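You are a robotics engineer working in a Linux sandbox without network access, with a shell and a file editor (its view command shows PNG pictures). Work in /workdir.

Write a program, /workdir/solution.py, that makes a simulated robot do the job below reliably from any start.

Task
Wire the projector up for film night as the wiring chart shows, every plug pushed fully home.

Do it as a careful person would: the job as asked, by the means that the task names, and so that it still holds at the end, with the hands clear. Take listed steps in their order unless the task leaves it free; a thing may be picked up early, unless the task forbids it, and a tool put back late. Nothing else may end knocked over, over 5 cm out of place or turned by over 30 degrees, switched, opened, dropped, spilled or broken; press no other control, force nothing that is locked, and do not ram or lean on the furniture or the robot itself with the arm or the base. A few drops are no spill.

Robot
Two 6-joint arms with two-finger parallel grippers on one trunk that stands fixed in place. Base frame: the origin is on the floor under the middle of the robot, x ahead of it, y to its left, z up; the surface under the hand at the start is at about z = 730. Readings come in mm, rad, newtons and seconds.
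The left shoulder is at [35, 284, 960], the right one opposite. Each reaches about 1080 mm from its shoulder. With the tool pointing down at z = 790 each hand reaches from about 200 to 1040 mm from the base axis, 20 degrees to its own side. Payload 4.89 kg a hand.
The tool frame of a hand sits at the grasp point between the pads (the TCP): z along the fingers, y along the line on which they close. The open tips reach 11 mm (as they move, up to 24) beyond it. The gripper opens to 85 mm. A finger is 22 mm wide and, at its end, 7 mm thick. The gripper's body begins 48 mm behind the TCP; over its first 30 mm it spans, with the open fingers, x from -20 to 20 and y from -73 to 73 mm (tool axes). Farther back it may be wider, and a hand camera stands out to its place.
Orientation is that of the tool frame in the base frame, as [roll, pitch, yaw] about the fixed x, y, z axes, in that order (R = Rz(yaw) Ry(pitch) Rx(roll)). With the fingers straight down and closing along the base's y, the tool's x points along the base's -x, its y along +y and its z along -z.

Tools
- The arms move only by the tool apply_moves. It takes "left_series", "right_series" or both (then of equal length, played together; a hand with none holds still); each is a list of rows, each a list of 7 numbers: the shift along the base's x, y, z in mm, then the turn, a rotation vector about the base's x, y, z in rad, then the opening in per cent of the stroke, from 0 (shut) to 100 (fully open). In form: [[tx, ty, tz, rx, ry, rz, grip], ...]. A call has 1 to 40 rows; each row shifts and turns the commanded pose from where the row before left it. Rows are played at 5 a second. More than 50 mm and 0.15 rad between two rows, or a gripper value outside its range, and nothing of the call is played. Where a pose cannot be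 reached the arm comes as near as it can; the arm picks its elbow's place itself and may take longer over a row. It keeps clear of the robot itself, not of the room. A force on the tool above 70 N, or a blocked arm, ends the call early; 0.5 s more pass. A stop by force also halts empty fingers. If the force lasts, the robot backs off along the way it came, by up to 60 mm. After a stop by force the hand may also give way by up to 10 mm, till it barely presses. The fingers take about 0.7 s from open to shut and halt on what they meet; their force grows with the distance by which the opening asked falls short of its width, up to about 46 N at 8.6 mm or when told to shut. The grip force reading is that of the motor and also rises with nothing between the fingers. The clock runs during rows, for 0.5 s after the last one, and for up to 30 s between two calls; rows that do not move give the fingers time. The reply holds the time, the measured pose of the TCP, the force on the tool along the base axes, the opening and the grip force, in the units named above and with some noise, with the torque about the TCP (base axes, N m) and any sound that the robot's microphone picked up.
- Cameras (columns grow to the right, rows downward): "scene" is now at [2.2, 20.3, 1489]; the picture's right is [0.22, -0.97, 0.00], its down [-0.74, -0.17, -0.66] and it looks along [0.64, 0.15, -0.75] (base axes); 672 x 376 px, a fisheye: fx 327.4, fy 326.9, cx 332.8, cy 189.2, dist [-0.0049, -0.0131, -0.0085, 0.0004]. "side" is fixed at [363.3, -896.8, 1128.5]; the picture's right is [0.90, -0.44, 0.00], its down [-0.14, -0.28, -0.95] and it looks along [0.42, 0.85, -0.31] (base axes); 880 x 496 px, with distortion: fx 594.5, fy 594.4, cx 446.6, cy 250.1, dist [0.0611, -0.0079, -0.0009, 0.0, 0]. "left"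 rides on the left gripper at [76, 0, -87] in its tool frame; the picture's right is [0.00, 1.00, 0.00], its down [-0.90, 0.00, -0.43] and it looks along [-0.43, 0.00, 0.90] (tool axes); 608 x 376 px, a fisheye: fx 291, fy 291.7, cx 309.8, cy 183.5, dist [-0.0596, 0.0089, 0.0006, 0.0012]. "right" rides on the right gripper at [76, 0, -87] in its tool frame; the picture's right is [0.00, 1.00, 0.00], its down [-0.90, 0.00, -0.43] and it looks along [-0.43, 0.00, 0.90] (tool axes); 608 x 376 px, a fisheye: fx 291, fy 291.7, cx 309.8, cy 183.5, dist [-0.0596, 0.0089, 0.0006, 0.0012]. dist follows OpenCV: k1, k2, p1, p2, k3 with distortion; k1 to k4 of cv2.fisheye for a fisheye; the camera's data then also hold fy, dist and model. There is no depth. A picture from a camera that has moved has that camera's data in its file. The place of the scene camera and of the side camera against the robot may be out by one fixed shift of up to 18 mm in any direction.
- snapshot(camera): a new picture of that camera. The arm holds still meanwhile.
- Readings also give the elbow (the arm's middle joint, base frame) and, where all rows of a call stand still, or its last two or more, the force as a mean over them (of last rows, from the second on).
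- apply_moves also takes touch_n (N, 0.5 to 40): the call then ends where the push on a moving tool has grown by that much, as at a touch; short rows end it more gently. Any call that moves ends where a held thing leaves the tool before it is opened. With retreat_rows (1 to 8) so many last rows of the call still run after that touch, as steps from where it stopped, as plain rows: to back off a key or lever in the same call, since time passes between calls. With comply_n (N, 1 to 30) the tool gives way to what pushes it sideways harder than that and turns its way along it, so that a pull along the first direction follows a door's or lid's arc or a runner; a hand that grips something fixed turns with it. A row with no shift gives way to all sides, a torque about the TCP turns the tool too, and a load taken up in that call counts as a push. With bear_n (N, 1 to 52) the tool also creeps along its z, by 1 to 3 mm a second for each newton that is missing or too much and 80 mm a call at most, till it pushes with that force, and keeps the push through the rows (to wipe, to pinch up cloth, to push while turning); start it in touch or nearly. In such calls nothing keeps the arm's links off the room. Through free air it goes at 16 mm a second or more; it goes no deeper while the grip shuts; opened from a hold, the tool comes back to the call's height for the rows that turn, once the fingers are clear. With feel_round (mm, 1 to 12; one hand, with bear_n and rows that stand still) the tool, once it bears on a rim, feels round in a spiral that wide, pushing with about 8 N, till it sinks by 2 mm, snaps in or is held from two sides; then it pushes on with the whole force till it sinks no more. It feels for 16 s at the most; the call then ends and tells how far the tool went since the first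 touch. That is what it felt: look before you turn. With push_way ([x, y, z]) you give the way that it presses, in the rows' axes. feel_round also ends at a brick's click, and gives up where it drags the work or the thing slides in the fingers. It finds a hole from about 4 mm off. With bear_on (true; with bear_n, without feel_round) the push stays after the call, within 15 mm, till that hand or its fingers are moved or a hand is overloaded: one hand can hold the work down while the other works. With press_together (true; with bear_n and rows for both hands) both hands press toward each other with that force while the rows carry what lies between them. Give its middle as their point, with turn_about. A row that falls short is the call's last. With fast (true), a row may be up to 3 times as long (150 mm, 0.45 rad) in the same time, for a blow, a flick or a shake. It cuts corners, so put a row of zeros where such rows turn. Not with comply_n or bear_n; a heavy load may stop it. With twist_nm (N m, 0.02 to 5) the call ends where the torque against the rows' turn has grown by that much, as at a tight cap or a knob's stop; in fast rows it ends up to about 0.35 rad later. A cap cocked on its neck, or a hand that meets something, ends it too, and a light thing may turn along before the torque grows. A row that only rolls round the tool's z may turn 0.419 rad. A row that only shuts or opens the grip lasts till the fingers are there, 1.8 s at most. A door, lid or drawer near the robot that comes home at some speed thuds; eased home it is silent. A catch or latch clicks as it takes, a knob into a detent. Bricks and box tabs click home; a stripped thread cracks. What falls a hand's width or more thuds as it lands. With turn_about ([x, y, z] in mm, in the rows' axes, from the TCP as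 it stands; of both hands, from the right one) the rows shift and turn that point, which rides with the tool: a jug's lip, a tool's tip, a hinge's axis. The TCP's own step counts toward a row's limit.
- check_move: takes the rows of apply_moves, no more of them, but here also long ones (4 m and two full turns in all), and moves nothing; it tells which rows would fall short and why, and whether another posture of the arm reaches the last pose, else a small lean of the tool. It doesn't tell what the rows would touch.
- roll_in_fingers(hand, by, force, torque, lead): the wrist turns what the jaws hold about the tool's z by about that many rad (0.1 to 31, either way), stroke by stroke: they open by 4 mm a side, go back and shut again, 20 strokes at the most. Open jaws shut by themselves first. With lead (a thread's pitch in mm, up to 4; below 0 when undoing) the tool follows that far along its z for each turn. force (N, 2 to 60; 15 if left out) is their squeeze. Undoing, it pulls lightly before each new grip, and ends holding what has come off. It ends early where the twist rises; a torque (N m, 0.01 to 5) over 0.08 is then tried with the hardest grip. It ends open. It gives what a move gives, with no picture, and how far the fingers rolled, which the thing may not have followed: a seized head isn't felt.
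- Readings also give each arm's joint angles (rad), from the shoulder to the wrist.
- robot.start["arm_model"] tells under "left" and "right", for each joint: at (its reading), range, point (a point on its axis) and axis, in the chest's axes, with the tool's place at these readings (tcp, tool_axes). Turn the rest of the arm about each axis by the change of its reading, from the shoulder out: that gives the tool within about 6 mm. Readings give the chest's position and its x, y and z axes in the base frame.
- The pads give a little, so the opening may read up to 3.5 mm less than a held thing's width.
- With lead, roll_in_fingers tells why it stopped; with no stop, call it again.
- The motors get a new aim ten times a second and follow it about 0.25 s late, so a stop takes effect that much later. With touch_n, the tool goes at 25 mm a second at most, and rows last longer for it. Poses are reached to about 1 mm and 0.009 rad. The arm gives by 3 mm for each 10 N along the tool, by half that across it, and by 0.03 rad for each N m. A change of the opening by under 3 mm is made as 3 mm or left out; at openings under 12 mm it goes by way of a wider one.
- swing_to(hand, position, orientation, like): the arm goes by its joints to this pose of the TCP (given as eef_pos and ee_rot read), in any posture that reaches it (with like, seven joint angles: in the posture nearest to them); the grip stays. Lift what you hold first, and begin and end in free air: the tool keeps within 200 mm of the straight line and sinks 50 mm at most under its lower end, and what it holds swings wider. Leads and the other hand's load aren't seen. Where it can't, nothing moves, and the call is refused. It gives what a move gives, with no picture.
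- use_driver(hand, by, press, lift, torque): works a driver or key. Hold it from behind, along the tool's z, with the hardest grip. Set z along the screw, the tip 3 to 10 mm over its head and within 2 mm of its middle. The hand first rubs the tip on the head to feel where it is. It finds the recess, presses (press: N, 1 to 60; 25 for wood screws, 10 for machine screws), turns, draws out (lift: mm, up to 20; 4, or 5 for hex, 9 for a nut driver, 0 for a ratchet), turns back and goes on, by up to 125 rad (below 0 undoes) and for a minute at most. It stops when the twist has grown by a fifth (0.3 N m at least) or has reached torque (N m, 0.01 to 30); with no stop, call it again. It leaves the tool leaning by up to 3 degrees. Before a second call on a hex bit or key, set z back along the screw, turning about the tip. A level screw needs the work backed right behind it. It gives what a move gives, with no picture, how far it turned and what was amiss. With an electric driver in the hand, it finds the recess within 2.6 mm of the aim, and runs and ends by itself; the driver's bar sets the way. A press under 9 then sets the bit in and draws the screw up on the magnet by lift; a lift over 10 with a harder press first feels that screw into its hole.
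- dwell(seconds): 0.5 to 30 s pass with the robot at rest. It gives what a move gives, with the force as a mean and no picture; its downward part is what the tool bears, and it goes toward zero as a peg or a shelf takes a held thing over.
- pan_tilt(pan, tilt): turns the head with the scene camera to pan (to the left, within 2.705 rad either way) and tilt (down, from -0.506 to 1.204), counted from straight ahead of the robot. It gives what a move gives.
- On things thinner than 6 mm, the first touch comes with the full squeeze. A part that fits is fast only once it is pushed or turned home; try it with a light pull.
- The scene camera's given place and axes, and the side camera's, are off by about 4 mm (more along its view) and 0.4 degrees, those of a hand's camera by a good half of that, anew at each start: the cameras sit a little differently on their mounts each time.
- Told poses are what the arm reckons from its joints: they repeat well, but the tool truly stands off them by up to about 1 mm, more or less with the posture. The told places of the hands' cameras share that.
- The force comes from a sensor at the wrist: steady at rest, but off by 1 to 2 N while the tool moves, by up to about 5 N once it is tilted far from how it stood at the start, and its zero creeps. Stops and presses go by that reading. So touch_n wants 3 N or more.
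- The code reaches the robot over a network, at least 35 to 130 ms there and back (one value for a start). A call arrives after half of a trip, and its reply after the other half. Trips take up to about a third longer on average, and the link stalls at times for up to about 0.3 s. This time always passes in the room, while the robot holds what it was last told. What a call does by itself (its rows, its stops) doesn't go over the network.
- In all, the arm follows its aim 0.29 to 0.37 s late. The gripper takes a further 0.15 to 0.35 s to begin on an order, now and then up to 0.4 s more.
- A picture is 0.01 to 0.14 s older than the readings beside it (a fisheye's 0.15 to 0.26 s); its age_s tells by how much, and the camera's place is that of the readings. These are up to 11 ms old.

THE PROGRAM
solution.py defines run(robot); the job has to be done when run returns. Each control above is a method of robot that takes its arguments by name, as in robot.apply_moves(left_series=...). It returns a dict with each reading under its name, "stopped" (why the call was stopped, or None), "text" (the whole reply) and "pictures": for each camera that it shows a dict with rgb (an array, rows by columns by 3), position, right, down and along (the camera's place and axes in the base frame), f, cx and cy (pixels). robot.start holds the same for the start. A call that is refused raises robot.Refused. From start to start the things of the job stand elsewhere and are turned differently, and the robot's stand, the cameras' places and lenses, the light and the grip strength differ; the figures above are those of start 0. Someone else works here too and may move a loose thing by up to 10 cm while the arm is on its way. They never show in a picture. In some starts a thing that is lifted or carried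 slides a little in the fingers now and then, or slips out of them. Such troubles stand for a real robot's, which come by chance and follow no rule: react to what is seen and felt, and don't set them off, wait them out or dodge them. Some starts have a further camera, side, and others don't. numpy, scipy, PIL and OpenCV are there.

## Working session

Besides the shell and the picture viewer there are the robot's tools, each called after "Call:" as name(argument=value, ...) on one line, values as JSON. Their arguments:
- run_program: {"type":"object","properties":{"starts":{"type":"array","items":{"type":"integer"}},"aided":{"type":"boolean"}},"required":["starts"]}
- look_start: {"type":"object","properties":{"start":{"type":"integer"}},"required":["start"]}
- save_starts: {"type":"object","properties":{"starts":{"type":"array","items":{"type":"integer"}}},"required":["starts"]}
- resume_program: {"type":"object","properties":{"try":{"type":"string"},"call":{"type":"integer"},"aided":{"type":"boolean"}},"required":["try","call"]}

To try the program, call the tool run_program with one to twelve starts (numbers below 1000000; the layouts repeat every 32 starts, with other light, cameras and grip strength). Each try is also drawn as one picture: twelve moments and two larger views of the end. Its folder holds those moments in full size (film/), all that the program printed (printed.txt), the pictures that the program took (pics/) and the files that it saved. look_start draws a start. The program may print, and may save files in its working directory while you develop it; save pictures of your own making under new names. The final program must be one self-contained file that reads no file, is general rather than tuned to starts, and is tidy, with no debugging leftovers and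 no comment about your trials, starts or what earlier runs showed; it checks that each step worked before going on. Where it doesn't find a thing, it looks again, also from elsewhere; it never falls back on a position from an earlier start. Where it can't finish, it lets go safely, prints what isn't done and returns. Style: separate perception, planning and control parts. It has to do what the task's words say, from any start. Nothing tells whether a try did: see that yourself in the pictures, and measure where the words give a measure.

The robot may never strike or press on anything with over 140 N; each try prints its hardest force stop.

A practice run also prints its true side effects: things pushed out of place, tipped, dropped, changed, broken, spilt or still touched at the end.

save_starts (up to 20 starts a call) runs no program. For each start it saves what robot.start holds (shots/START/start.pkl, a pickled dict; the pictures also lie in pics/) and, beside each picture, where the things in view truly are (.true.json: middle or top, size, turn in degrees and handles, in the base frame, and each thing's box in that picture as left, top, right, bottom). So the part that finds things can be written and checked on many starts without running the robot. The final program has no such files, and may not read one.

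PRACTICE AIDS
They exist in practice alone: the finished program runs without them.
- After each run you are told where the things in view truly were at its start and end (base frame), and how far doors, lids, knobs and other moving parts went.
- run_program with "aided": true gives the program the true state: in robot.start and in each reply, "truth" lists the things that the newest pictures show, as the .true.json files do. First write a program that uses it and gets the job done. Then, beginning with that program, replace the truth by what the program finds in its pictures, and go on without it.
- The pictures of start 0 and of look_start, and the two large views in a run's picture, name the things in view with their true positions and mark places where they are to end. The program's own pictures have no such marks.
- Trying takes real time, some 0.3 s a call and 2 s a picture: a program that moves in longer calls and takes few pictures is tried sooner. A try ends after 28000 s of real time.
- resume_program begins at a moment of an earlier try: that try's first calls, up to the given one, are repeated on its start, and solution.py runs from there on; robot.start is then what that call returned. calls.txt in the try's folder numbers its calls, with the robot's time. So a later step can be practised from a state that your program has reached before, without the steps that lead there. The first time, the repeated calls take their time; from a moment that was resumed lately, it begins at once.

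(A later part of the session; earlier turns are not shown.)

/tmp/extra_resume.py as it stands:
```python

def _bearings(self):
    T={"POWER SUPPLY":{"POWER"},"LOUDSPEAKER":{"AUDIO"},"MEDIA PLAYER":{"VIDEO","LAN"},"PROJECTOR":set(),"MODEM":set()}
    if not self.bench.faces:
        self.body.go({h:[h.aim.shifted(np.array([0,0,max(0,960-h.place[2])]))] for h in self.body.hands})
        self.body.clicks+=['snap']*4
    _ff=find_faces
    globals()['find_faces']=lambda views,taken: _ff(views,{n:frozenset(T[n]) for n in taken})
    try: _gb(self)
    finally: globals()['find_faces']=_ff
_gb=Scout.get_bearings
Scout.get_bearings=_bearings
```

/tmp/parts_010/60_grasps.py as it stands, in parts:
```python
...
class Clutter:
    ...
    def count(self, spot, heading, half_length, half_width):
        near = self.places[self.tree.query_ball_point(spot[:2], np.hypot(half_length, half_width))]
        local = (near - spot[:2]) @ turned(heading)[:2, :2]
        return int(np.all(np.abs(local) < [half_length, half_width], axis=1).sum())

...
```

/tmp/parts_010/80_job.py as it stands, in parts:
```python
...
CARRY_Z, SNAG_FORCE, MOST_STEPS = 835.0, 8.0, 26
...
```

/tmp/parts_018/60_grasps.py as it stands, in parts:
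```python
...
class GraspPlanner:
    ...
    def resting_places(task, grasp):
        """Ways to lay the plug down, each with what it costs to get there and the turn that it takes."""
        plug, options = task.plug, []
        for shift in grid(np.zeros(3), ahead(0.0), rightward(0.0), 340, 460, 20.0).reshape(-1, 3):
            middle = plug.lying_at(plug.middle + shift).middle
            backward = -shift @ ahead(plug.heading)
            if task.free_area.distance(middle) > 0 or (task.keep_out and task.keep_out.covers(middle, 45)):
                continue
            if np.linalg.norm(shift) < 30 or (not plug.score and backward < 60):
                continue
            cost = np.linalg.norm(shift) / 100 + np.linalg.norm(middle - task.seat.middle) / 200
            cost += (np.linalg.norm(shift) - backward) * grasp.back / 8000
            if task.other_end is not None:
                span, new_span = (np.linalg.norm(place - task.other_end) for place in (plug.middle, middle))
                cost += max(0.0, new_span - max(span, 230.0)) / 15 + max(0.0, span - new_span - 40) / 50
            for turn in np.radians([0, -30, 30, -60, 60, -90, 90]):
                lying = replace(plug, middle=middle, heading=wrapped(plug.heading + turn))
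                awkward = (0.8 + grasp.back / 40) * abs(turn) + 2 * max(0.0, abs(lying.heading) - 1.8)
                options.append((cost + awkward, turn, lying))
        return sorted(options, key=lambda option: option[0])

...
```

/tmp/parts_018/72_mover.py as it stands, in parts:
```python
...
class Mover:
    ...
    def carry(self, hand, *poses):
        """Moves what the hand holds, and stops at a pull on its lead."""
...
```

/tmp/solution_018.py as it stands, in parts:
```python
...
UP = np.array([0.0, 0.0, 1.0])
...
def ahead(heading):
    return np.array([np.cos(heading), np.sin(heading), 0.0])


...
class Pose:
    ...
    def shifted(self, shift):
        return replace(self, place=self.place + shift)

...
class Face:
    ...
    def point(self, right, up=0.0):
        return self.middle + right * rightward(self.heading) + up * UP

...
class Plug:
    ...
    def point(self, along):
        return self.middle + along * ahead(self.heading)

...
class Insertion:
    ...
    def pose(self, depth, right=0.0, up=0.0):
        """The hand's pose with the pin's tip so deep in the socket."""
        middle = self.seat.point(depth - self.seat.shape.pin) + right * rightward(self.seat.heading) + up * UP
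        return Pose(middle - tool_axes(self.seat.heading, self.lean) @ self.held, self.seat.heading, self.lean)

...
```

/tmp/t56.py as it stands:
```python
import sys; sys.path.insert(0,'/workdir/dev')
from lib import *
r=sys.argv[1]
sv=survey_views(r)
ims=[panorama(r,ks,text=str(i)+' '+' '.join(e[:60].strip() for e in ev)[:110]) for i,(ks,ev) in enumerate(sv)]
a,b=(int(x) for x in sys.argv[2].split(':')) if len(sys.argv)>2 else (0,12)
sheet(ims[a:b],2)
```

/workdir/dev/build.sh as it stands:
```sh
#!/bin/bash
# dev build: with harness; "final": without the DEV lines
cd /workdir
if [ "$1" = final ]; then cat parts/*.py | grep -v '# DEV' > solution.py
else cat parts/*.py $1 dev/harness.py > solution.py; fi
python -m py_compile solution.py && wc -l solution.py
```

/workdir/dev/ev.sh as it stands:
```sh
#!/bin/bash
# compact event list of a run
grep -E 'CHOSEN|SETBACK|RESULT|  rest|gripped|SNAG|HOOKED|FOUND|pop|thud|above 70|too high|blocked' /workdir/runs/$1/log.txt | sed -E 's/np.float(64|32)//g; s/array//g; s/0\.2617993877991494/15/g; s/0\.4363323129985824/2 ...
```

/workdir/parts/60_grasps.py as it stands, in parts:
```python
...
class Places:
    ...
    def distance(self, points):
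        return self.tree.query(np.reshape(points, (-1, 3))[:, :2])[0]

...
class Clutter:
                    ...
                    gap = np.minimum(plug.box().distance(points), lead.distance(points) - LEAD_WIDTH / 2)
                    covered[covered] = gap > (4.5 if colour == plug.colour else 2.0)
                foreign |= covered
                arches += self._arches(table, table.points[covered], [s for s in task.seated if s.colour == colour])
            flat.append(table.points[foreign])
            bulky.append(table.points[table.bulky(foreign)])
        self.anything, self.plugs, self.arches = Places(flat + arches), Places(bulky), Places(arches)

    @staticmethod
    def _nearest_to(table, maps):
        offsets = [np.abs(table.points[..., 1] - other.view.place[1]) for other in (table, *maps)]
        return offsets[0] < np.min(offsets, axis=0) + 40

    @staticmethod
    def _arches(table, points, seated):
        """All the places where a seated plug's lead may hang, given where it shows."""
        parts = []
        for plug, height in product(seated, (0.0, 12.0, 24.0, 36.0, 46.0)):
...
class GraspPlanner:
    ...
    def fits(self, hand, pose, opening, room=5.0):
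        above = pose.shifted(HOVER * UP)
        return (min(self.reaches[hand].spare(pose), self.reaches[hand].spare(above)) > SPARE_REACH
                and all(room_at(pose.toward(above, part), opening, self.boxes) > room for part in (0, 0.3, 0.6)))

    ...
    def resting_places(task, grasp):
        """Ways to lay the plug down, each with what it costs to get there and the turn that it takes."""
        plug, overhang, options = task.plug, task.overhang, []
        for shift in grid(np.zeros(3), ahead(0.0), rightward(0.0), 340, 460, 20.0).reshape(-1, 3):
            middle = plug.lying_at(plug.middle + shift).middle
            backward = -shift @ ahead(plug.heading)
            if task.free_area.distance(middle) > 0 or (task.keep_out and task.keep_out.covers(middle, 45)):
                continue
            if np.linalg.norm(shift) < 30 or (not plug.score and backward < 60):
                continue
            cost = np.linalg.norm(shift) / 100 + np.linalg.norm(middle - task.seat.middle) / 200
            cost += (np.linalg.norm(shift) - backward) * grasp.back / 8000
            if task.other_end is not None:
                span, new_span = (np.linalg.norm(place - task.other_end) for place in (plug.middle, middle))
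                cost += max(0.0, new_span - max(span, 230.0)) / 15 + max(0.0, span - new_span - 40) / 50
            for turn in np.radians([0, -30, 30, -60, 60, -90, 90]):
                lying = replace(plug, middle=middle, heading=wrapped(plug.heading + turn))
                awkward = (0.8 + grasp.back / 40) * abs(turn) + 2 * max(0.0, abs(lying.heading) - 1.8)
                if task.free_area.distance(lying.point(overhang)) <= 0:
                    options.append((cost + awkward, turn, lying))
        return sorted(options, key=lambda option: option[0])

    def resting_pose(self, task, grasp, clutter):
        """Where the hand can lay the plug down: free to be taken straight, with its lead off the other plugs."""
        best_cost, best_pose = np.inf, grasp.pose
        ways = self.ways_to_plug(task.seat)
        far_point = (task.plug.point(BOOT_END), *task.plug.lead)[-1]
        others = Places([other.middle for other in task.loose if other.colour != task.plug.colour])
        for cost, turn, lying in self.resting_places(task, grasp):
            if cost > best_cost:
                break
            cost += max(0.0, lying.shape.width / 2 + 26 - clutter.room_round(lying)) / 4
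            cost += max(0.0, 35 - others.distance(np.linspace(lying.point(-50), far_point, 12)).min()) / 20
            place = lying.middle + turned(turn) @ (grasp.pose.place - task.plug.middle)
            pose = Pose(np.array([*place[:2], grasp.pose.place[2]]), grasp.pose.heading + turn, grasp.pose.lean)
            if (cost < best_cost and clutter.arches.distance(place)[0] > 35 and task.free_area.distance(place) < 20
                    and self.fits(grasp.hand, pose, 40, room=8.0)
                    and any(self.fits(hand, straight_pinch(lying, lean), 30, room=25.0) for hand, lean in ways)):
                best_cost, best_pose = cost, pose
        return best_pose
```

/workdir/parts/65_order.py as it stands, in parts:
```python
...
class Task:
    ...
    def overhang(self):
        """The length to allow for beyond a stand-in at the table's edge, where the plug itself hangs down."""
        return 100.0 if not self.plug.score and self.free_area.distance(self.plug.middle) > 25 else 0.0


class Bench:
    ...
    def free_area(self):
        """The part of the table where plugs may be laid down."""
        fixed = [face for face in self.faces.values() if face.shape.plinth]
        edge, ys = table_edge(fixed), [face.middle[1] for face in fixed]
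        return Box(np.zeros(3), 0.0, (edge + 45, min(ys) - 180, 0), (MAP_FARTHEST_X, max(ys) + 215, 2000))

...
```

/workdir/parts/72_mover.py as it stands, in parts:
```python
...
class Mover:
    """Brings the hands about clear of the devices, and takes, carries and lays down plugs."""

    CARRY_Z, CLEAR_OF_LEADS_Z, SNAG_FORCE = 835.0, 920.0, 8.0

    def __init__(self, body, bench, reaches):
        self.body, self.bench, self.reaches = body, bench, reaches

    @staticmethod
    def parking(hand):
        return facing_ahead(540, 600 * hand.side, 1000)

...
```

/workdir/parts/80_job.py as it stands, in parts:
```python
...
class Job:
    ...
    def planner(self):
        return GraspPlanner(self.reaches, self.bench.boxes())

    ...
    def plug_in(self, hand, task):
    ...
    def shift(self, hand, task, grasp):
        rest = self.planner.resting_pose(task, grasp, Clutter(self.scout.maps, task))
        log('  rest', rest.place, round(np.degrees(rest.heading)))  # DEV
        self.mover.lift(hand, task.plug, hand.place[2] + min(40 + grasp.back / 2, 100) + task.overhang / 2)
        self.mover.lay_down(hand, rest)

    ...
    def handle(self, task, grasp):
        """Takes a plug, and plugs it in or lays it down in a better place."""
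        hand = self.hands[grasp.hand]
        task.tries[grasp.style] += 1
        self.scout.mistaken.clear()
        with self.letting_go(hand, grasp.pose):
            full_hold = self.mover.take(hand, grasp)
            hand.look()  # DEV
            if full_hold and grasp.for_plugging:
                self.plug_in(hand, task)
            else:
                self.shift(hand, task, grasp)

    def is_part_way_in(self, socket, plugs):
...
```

View /workdir/view/a.png

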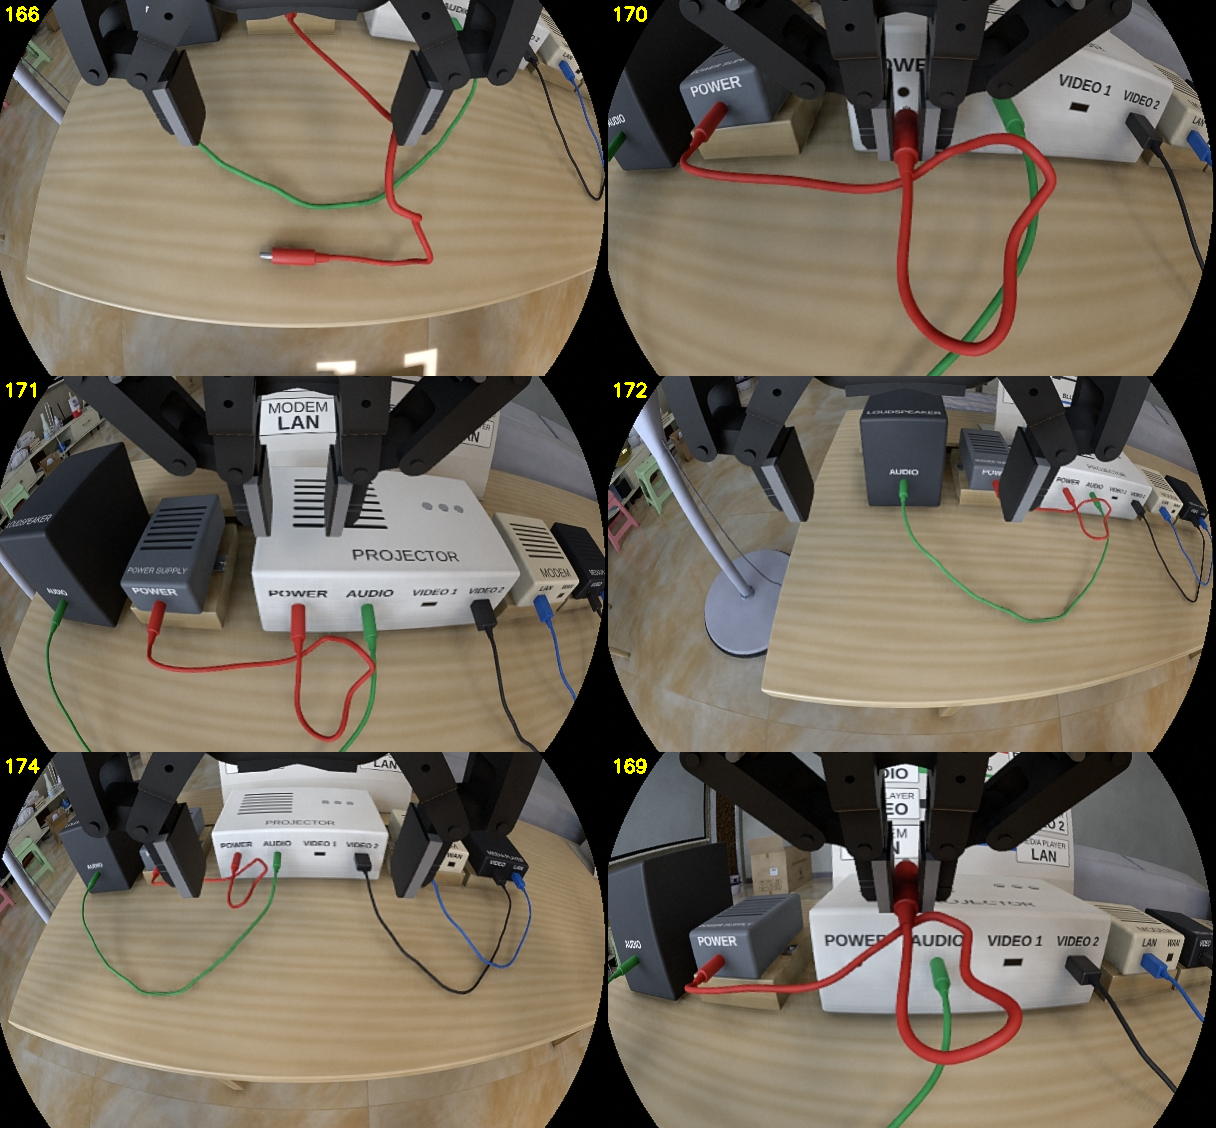

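```bash
cd /workdir && sed -i 's| + task.overhang / 2)|)|' parts/80_job.py && grep -n "overhang\|grasp.back / 2" parts/*.py && dev/build.sh /tmp/extra_resume.py
```

```text
parts/60_grasps.py:223:        plug, overhang, options = task.plug, task.overhang, []
parts/60_grasps.py:239:                if task.free_area.distance(lying.point(overhang)) <= 0:
parts/65_order.py:32:    def overhang(self):
parts/80_job.py:65:        self.mover.lift(hand, task.plug, hand.place[2] + min(40 + grasp.back / 2, 100))
2045 solution.py
```

Call:
resume_program(try="018_start2302", call=353)

```text
start 2302: the program ran to its end; ended at 1996 s after 591 calls; force stops 0; side effects: none; picture: runs/022_start2302/film.png
truly, at the start (base frame, mm): red lead middle [870.0, 170.0, 733.0]; red plug middle [863.0, 375.0, 736.0], turned 2.0 degrees; red plug middle [874.0, -34.0, 736.0], turned -178.0 degrees; green lead middle [825.0, 95.0, 733.0]; green plug middle [809.0, 366.0, 735.0], turned 3.0 degrees; green plug middle [837.0, -177.0, 735.0], turned -177.0 degrees; black lead middle [890.0, 23.0, 733.0]; black plug middle [896.0, 267.0, 736.0], turned -2.0 degrees; black plug middle [881.0, -222.0, 736.0], turned 178.0 degrees; blue lead middle [752.0, -194.0, 733.0]; blue plug middle [775.0, 12.0, 737.0], turned -7.0 degrees; blue plug middle [725.0, -398.0, 737.0], turned 173.0 degrees
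truly, at the end (base frame, mm): red lead middle [728.0, 238.0, 754.0]; red plug middle [913.0, 254.0, 782.0], turned -87.0 degrees; red plug middle [641.0, 240.0, 619.0], turned 165.0 degrees; green lead middle [782.0, 229.0, 754.0]; green plug middle [908.0, 390.0, 782.0], turned -91.0 degrees; green plug middle [890.0, 66.0, 782.0], turned -87.0 degrees; black lead middle [789.0, -176.0, 754.0]; black plug middle [894.0, -54.0, 782.0], turned -87.0 degrees; black plug middle [913.0, -297.0, 781.0], turned -89.0 degrees; blue lead middle [815.0, -250.0, 761.0]; blue plug middle [916.0, -149.0, 781.0], turned -90.0 degrees; blue plug middle [915.0, -352.0, 782.0], turned -91.0 degrees
Looking again, because the lead is caught.
Looking again, because the lead is caught.
Looking again, because the plug is not where it was seen, or out of reach.
Looking again, because the lead is caught.
Looking again, because the plug is not where it was seen, or out of reach.
Looking again, because the fingers closed on nothing.
Looking again, because the fingers closed on nothing.
Looking again, because the plug is not where it was seen, or out of reach.
Looking again, because the lead is caught.
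Looking again, because the fingers closed on nothing.
Looking again, because the plug is not where it was seen, or out of reach.
Looking again, because the lead is caught.
Looking again, because the plug is not where it was seen, or out of reach.
Looking again, because the plug is not where it was seen, or out of reach.
Looking again, because the plug is not where it was seen, or out of reach.
Looking again, because the fingers closed on nothing.
Looking again, because the plug is not where it was seen, or out of reach.
Looking again, because the plug is not where it was seen, or out of reach.
Looking again, because the lead is caught.
Looking again, because the plug is not where it was seen, or out of reach.
Not done, because the plug is not where it was seen, or out of reach:
  red lead into PROJECTOR POWER
```

```bash
cd /workdir; dev/ev.sh 022_start2302 | head -40 | cut -c1-200; grep -E "SNAG" -B2 runs/022_start2302/log.txt | grep -v "snap\|^--\|SNAG" | cut -c1-100 | head -16; grep "  grasp" runs/022_start2302/log.txt | tr '\n' ';'; python /tmp/t56.py 022_start2302 0:12
```

```text
FOUND 
 blue MODEM LAN [ 736 -104] gripped 16.1 OK 
 red PROJECTOR POWER [639 232] HIDDEN gripped 3.2 rest [716 352 754] 74 SNAG [718 342 816] [ 4 -2 -0] SETBACK the lead is caught 
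 red PROJECTOR POWER [641 238] HIDDEN gripped 2.8 rest [742 370 754] 64 SNAG [740 354 821] [ 4 -3 -0] SETBACK the lead is caught 
 red PROJECTOR POWER [723 295] SETBACK the plug is not where it was seen or out of reach 
 red PROJECTOR POWER [640 251 ] HIDDEN gripped 2.3 rest [737 390 756] -80 SNAG [727 345 817] [ 4 -3 -1] SETBACK the lead is caught 
 red PROJECTOR POWER [723 292] SETBACK the plug is not where it was seen or out of reach 
 green PROJECTOR AUDIO [825 -50] CLEAR gripped 10.8 rest [803 -3 756] -70 
 black PROJECTOR VIDEO 2 [714 106] gripped 20.7 OK 
 red PROJECTOR POWER [723 293] gripped 0.0 SETBACK the fingers closed on nothing 
 red PROJECTOR POWER [723 290 ] gripped 0.0 SETBACK the fingers closed on nothing 
 green PROJECTOR AUDIO [803 -9] gripped 10.8 OK 
 red PROJECTOR POWER [722 287 ] SETBACK the plug is not where it was seen or out of reach 
 red PROJECTOR POWER [641 235 ] HIDDEN gripped 3.2 rest [684 388 756] -42 SNAG [704 297 824] [ 4 -1 -1] SETBACK the lead is caught 
 red PROJECTOR POWER [643 230 ] HIDDEN gripped 0.0 SETBACK the fingers closed on nothing 
 red PROJECTOR POWER [725 289] SETBACK the plug is not where it was seen or out of reach 
 red PROJECTOR POWER [639 227] HIDDEN gripped 2.8 rest [755 -38 756] 47 SNAG [775 206 852] [ 3 2 -3] SNAG [760 231 850] [ 7 2 -4] SETBACK2 the lead is caught SETBACK the lead is caught 
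 red PROJECTOR POWER [740 283] SETBACK the plug is not where it was seen or out of reach 
 red PROJECTOR POWER [781 263] SETBACK the plug is not where it was seen or out of reach 
 red PROJECTOR POWER [797 195] SETBACK the plug is not where it was seen or out of reach 
 red PROJECTOR POWER [777 230] gripped 0.0 SETBACK the fingers closed on nothing 
 red PROJECTOR POWER [719 253] SETBACK the plug is not where it was seen or out of reach 
 red PROJECTOR POWER [738 288] SETBACK the plug is not where it was seen or out of reach 
 red PROJECTOR POWER [639 238] HIDDEN gripped 3.2 rest [695 75 754] -91 SNAG [699 157 816] [2 3 0] SETBACK the lead is caught 
 red PROJECTOR POWER [693 190] SETBACK the plug is not where it was seen or out of reach 
#121 t987.0 l n17 [705.4, 250.5, 816.7] h13.7 l0.0 F [-0.9, -0.4, 0.0] w 3.2 {'touch_n': 8.0} 
#122 t991.9 l n23 [718.3, 342.2, 816.6] h68.5 l-0.3 F [4.2, -2.4, -0.8] w 3.7 {'touch_n': 8.0} ['sto
#151 t1057.0 l n19 [719.2, 257.1, 822.2] h3.9 l0.0 F [-0.3, 0.2, 0.3] w 2.8 {'touch_n': 8.0} 
#152 t1062.2 l n26 [740.3, 354.2, 821.2] h55.8 l-0.2 F [4.4, -3.8, -0.9] w 3.2 {'touch_n': 8.0} ['st
#190 t1150.4 l n17 [702.8, 263.4, 818.4] h-139.8 l19.8 F [-0.4, 0.3, -0.9] w 2.3 {'touch_n': 8.0} 
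#191 t1154.9 l n29 [727.8, 345.1, 817.6] h-100.9 l20.4 F [4.4, -3.3, -1.3] w 2.8 {'touch_n': 8.0} ['
#401 t1590.8 l n18 [709.6, 255.1, 824.2] h-132.1 l20.1 F [-0.2, -0.3, -1.5] w 3.2 {'touch_n': 8.0} 
#402 t1593.9 l n34 [704.7, 297.3, 824.5] h-104.3 l20.1 F [4.5, -1.9, -1.4] w 3.2 {'touch_n': 8.0} ['
#462 t1726.7 l n25 [775.4, 250.4, 853.7] h137.4 l20.0 F [-0.9, 0.3, -0.7] w 2.8 {'touch_n': 8.0} 
#463 t1729.5 l n40 [775.1, 206.6, 852.1] h123.5 l20.0 F [3.2, 2.5, -3.0] w 2.8 {'touch_n': 8.0} ['st
#465 t1731.0 l n3 [774.8, 207.4, 852.3] h123.5 l20.0 F [3.2, 2.8, -2.9] w 2.8 {'touch_n': 8.0} 
#466 t1733.2 l n12 [760.9, 231.4, 850.9] h132.6 l19.7 F [7.3, 2.3, -4.1] w 2.8 {'touch_n': 8.0} ['st
#566 t1941.8 l n17 [699.5, 230.0, 816.2] h-1.2 l0.1 F [-1.0, -0.6, 0.0] w 3.2 {'touch_n': 8.0} 
#567 t1945.9 l n34 [699.4, 157.1, 816.1] h-44.6 l-0.2 F [2.6, 3.3, 0.0] w 3.2 {'touch_n': 8.0} ['sto
  grasp right straight 0.0 0 15 -0.2;  grasp left shift 43.0 176 0 2.2;  grasp left shift 55.0 170 0 2.3;  grasp left shift 43.0 30 20 2.3;  grasp left shift 0.0 0 15 1.0;  grasp right straight 0.0 0 15 -0.2;  grasp left shift 0.0 -180 0 8.1;  grasp left shift 0.0 -180 0 8.1;  grasp left straight 0.0 0 15 -0.2;  grasp left shift 55.0 40 20 2.4;  grasp left shift 115.0 159 0 2.8;  grasp left shift 115.0 -53 20 3.0;  grasp left shift 0.0 -180 0 1.2;  grasp left shift 43.0 -174 0 2.2;
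```

View /workdir/view/a.png

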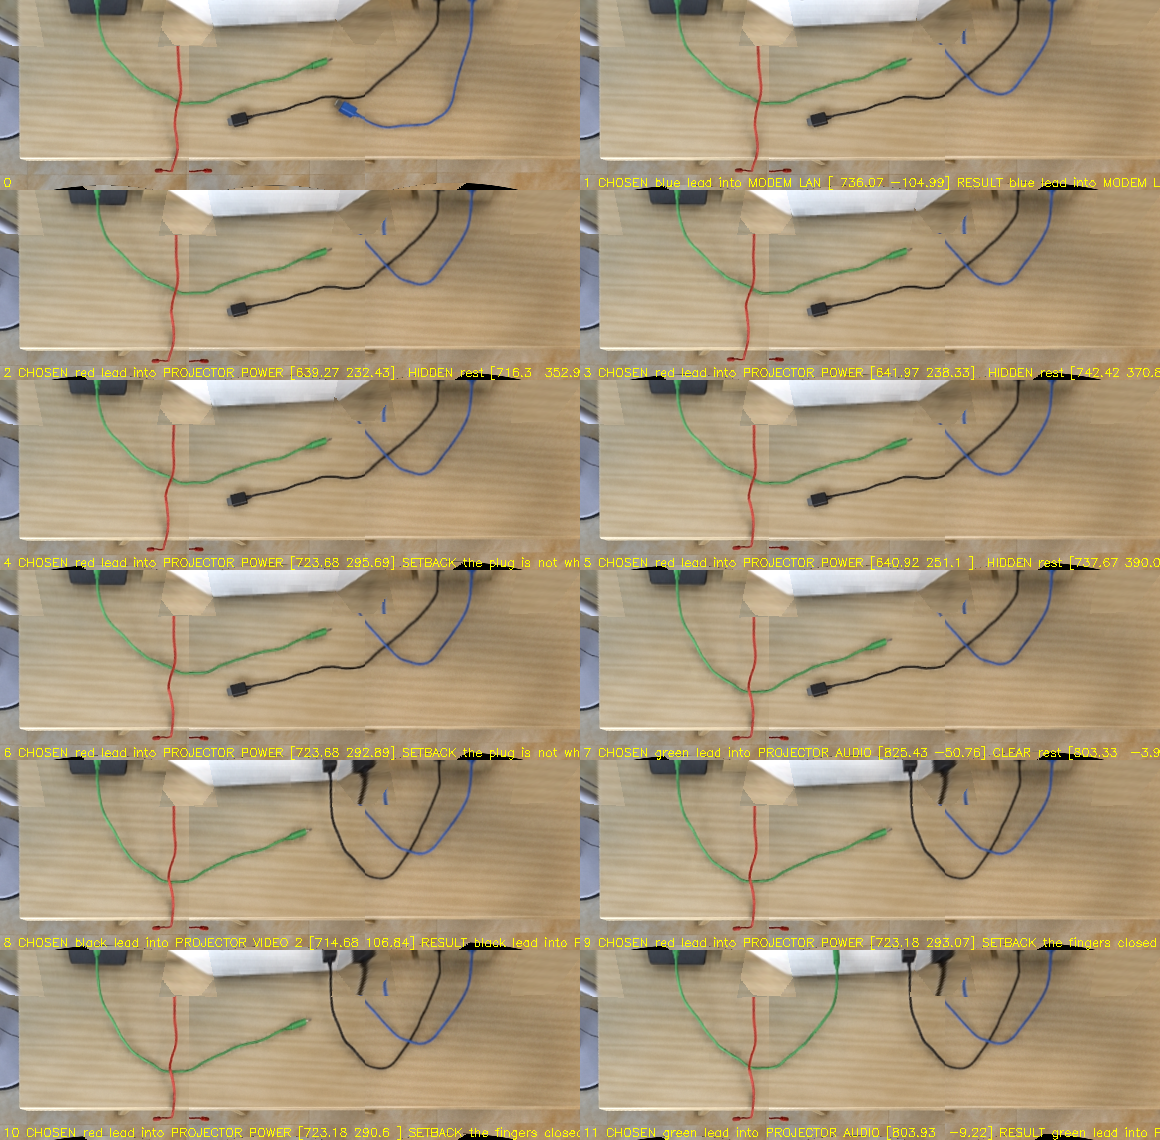

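```bash
cd /workdir && python - <<'E'
def sub(f,a,b):
    s=open(f).read(); assert s.count(a)==1,(f,a,s.count(a)); open(f,'w').write(s.replace(a,b))
sub('parts/65_order.py','''    def overhang(self):
        """The length to allow for beyond a stand-in at the table's edge, where the plug itself hangs down."""
        return 100.0 if not self.plug.score and self.free_area.distance(self.plug.middle) > 25 else 0.0
''','''    def hangs(self):
        """Whether the lead runs over the table's edge, with its plug out of sight below."""
        return not self.plug.score and self.plug.middle[0] < self.free_area.low[0] - 25
''')
sub('parts/60_grasps.py','''                if task.free_area.distance(lying.point(overhang)) <= 0:
                    options.append((cost + awkward, turn, lying))
''','''                options.append((cost + awkward, turn, lying))
''')
sub('parts/60_grasps.py','plug, overhang, options = task.plug, task.overhang, []','plug, options = task.plug, []')
sub('parts/60_grasps.py','''        return best_pose
''','''        return best_pose

    def hauling_pose(self, grasp):
        """Where the hand can lay down a lead that hangs over the table's edge: as far in as there is room."""
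        poses = (grasp.pose.shifted(inward * ahead(0.0)) for inward in range(120, 0, -20))
        return next((pose for pose in poses if self.fits(grasp.hand, pose, 40, room=8.0)), grasp.pose)
''')
sub('parts/72_mover.py','CARRY_Z, CLEAR_OF_LEADS_Z, SNAG_FORCE = 835.0, 920.0, 8.0','CARRY_Z, CLEAR_OF_LEADS_Z, HAUL_HEIGHT, SNAG_FORCE = 835.0, 920.0, 160.0, 8.0')
sub('parts/72_mover.py','''    @staticmethod
    def lower(hand, pose):''','''    def haul_in(self, hand, pose):
        """Raises a lead till its hanging plug is over the table, and lays it down there."""
        self.carry(hand, pose.shifted(self.HAUL_HEIGHT * UP))
        self.lower(hand, pose)

    @staticmethod
    def lower(hand, pose):''')
sub('parts/80_job.py','''                self.plug_in(hand, task)
            else:''','''                self.plug_in(hand, task)
            elif task.hangs:
                self.mover.haul_in(hand, self.planner.hauling_pose(grasp))
            else:''')
E
dev/build.sh /tmp/extra_resume.py; cat parts/*.py | grep -v '# DEV' | diff /tmp/solution_018.py - 
```

```text
2056 solution.py
26c26
< TABLE_Z, TABLE_EDGE_X = 730.0, 585.0
---
> TABLE_Z = 730.0
72c72,73
< PLINTH_HEIGHT, PLINTH_SIDE, PLINTH_FRONT = 34.0, 12.0, 5.0
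---
> # The devices on plinths are fixed to the table, with their fronts FROM_TABLE_EDGE behind its edge.
> PLINTH_HEIGHT, PLINTH_SIDE, PLINTH_FRONT, FROM_TABLE_EDGE = 34.0, 12.0, 5.0, 290.0
230a232,236
> def table_edge(faces):
>     """The x of the table's front edge."""
>     return np.median([face.middle[0] for face in faces if face.shape.plinth]) - FROM_TABLE_EDGE
> 
> 
518,519c524
< WORK_AREA = (np.array([TABLE_EDGE_X, -700.0]), np.array([1000.0, 560.0]))
< MAP_Z = TABLE_Z + 6.0
---
> MAP_Z, MAP_FARTHEST_X, MAP_RIGHT_Y, MAP_LEFT_Y = TABLE_Z + 6.0, 1000.0, -700.0, 560.0
541,542c546,547
<         self.low = np.maximum(centre[:2] - radius, WORK_AREA[0])
<         high = np.minimum(centre[:2] + radius, WORK_AREA[1])
---
>         self.low = np.maximum(centre[:2] - radius, (table_edge(faces), MAP_RIGHT_Y))
>         high = np.minimum(centre[:2] + radius, (MAP_FARTHEST_X, MAP_LEFT_Y))
1046c1051
<             if (cost < best_cost and clutter.arches.distance(place)[0] > 35
---
>             if (cost < best_cost and clutter.arches.distance(place)[0] > 35 and task.free_area.distance(place) < 20
1051a1057,1061
>     def hauling_pose(self, grasp):
>         """Where the hand can lay down a lead that hangs over the table's edge: as far in as there is room."""
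>         poses = (grasp.pose.shifted(inward * ahead(0.0)) for inward in range(120, 0, -20))
>         return next((pose for pose in poses if self.fits(grasp.hand, pose, 40, room=8.0)), grasp.pose)
> 
1081a1092,1096
>     @property
>     def hangs(self):
>         """Whether the lead runs over the table's edge, with its plug out of sight below."""
>         return not self.plug.score and self.plug.middle[0] < self.free_area.low[0] - 25
> 
1118,1119c1133,1135
<         ys = [face.middle[1] for face in self.faces.values()]
<         return Box(np.zeros(3), 0.0, (TABLE_EDGE_X + 45, min(ys) - 180, 0), (1000, max(ys) + 80, 2000))
---
>         fixed = [face for face in self.faces.values() if face.shape.plinth]
>         edge, ys = table_edge(fixed), [face.middle[1] for face in fixed]
>         return Box(np.zeros(3), 0.0, (edge + 45, min(ys) - 180, 0), (MAP_FARTHEST_X, max(ys) + 215, 2000))
1325c1341
<     CARRY_Z, CLEAR_OF_LEADS_Z, SNAG_FORCE = 835.0, 920.0, 8.0
---
>     CARRY_Z, CLEAR_OF_LEADS_Z, HAUL_HEIGHT, SNAG_FORCE = 835.0, 920.0, 160.0, 8.0
1408a1425,1429
>     def haul_in(self, hand, pose):
>         """Raises a lead till its hanging plug is over the table, and lays it down there."""
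>         self.carry(hand, pose.shifted(self.HAUL_HEIGHT * UP))
>         self.lower(hand, pose)
> 
1881a1903,1904
>             elif task.hangs:
>                 self.mover.haul_in(hand, self.planner.hauling_pose(grasp))
```

Call:
resume_program(try="018_start2302", call=353)

```text
start 2302: the program ran to its end; ended at 1298 s after 287 calls; force stops 0; side effects: none; picture: runs/023_start2302/film.png
truly, at the start (base frame, mm): red lead middle [870.0, 170.0, 733.0]; red plug middle [863.0, 375.0, 736.0], turned 2.0 degrees; red plug middle [874.0, -34.0, 736.0], turned -178.0 degrees; green lead middle [825.0, 95.0, 733.0]; green plug middle [809.0, 366.0, 735.0], turned 3.0 degrees; green plug middle [837.0, -177.0, 735.0], turned -177.0 degrees; black lead middle [890.0, 23.0, 733.0]; black plug middle [896.0, 267.0, 736.0], turned -2.0 degrees; black plug middle [881.0, -222.0, 736.0], turned 178.0 degrees; blue lead middle [752.0, -194.0, 733.0]; blue plug middle [775.0, 12.0, 737.0], turned -7.0 degrees; blue plug middle [725.0, -398.0, 737.0], turned 173.0 degrees
truly, at the end (base frame, mm): red lead middle [816.0, 199.0, 781.0]; red plug middle [914.0, 255.0, 782.0], turned -90.0 degrees; red plug middle [885.0, 122.0, 781.0], turned -83.0 degrees; green lead middle [783.0, 227.0, 754.0]; green plug middle [908.0, 390.0, 782.0], turned -91.0 degrees; green plug middle [892.0, 64.0, 782.0], turned -86.0 degrees; black lead middle [791.0, -176.0, 754.0]; black plug middle [898.0, -55.0, 782.0], turned -88.0 degrees; black plug middle [913.0, -297.0, 781.0], turned -89.0 degrees; blue lead middle [816.0, -249.0, 761.0]; blue plug middle [916.0, -149.0, 781.0], turned -90.0 degrees; blue plug middle [915.0, -352.0, 782.0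], turned -91.0 degrees
6 steps
Done: every plug has snapped home, and none has come out again.
```

```bash
cd /workdir; dev/ev.sh 023_start2302 | cut -c1-200; python /tmp/t56.py 023_start2302 0:6; dev/build.sh final; md5sum solution.py; cp solution.py /tmp/solution_024.py; rm -rf /tmp/parts_024; cp -r parts /tmp/parts_024; grep -nE "DEV\b|log\(|open\(|truth" solution.py; awk 'length>120' solution.py | wc -l; python -m pyflakes solution.py 2>&1 | head; python -c "print([(s,s%32) for s in (3009,3042,3077,3110,3144,3191,3225,3258,3293,3326,3359,3390)])"
```

```text
FOUND 
 blue MODEM LAN [ 735 -104] gripped 16.1 OK 
 red PROJECTOR POWER [640 232] HIDDEN gripped 2.3 
 red PROJECTOR POWER [692 169] gripped 12.0 OK 
 green PROJECTOR AUDIO [824 -49 ] gripped 10.8 OK 
 black PROJECTOR VIDEO 2 [714 107] gripped 20.7 OK 
1970 solution.py
54ff06f6652d316e6dec3c0c99c17017  solution.py
0
python3.13: No module named pyflakes
[(3009, 1), (3042, 2), (3077, 5), (3110, 6), (3144, 8), (3191, 23), (3225, 25), (3258, 26), (3293, 29), (3326, 30), (3359, 31), (3390, 30)]
```

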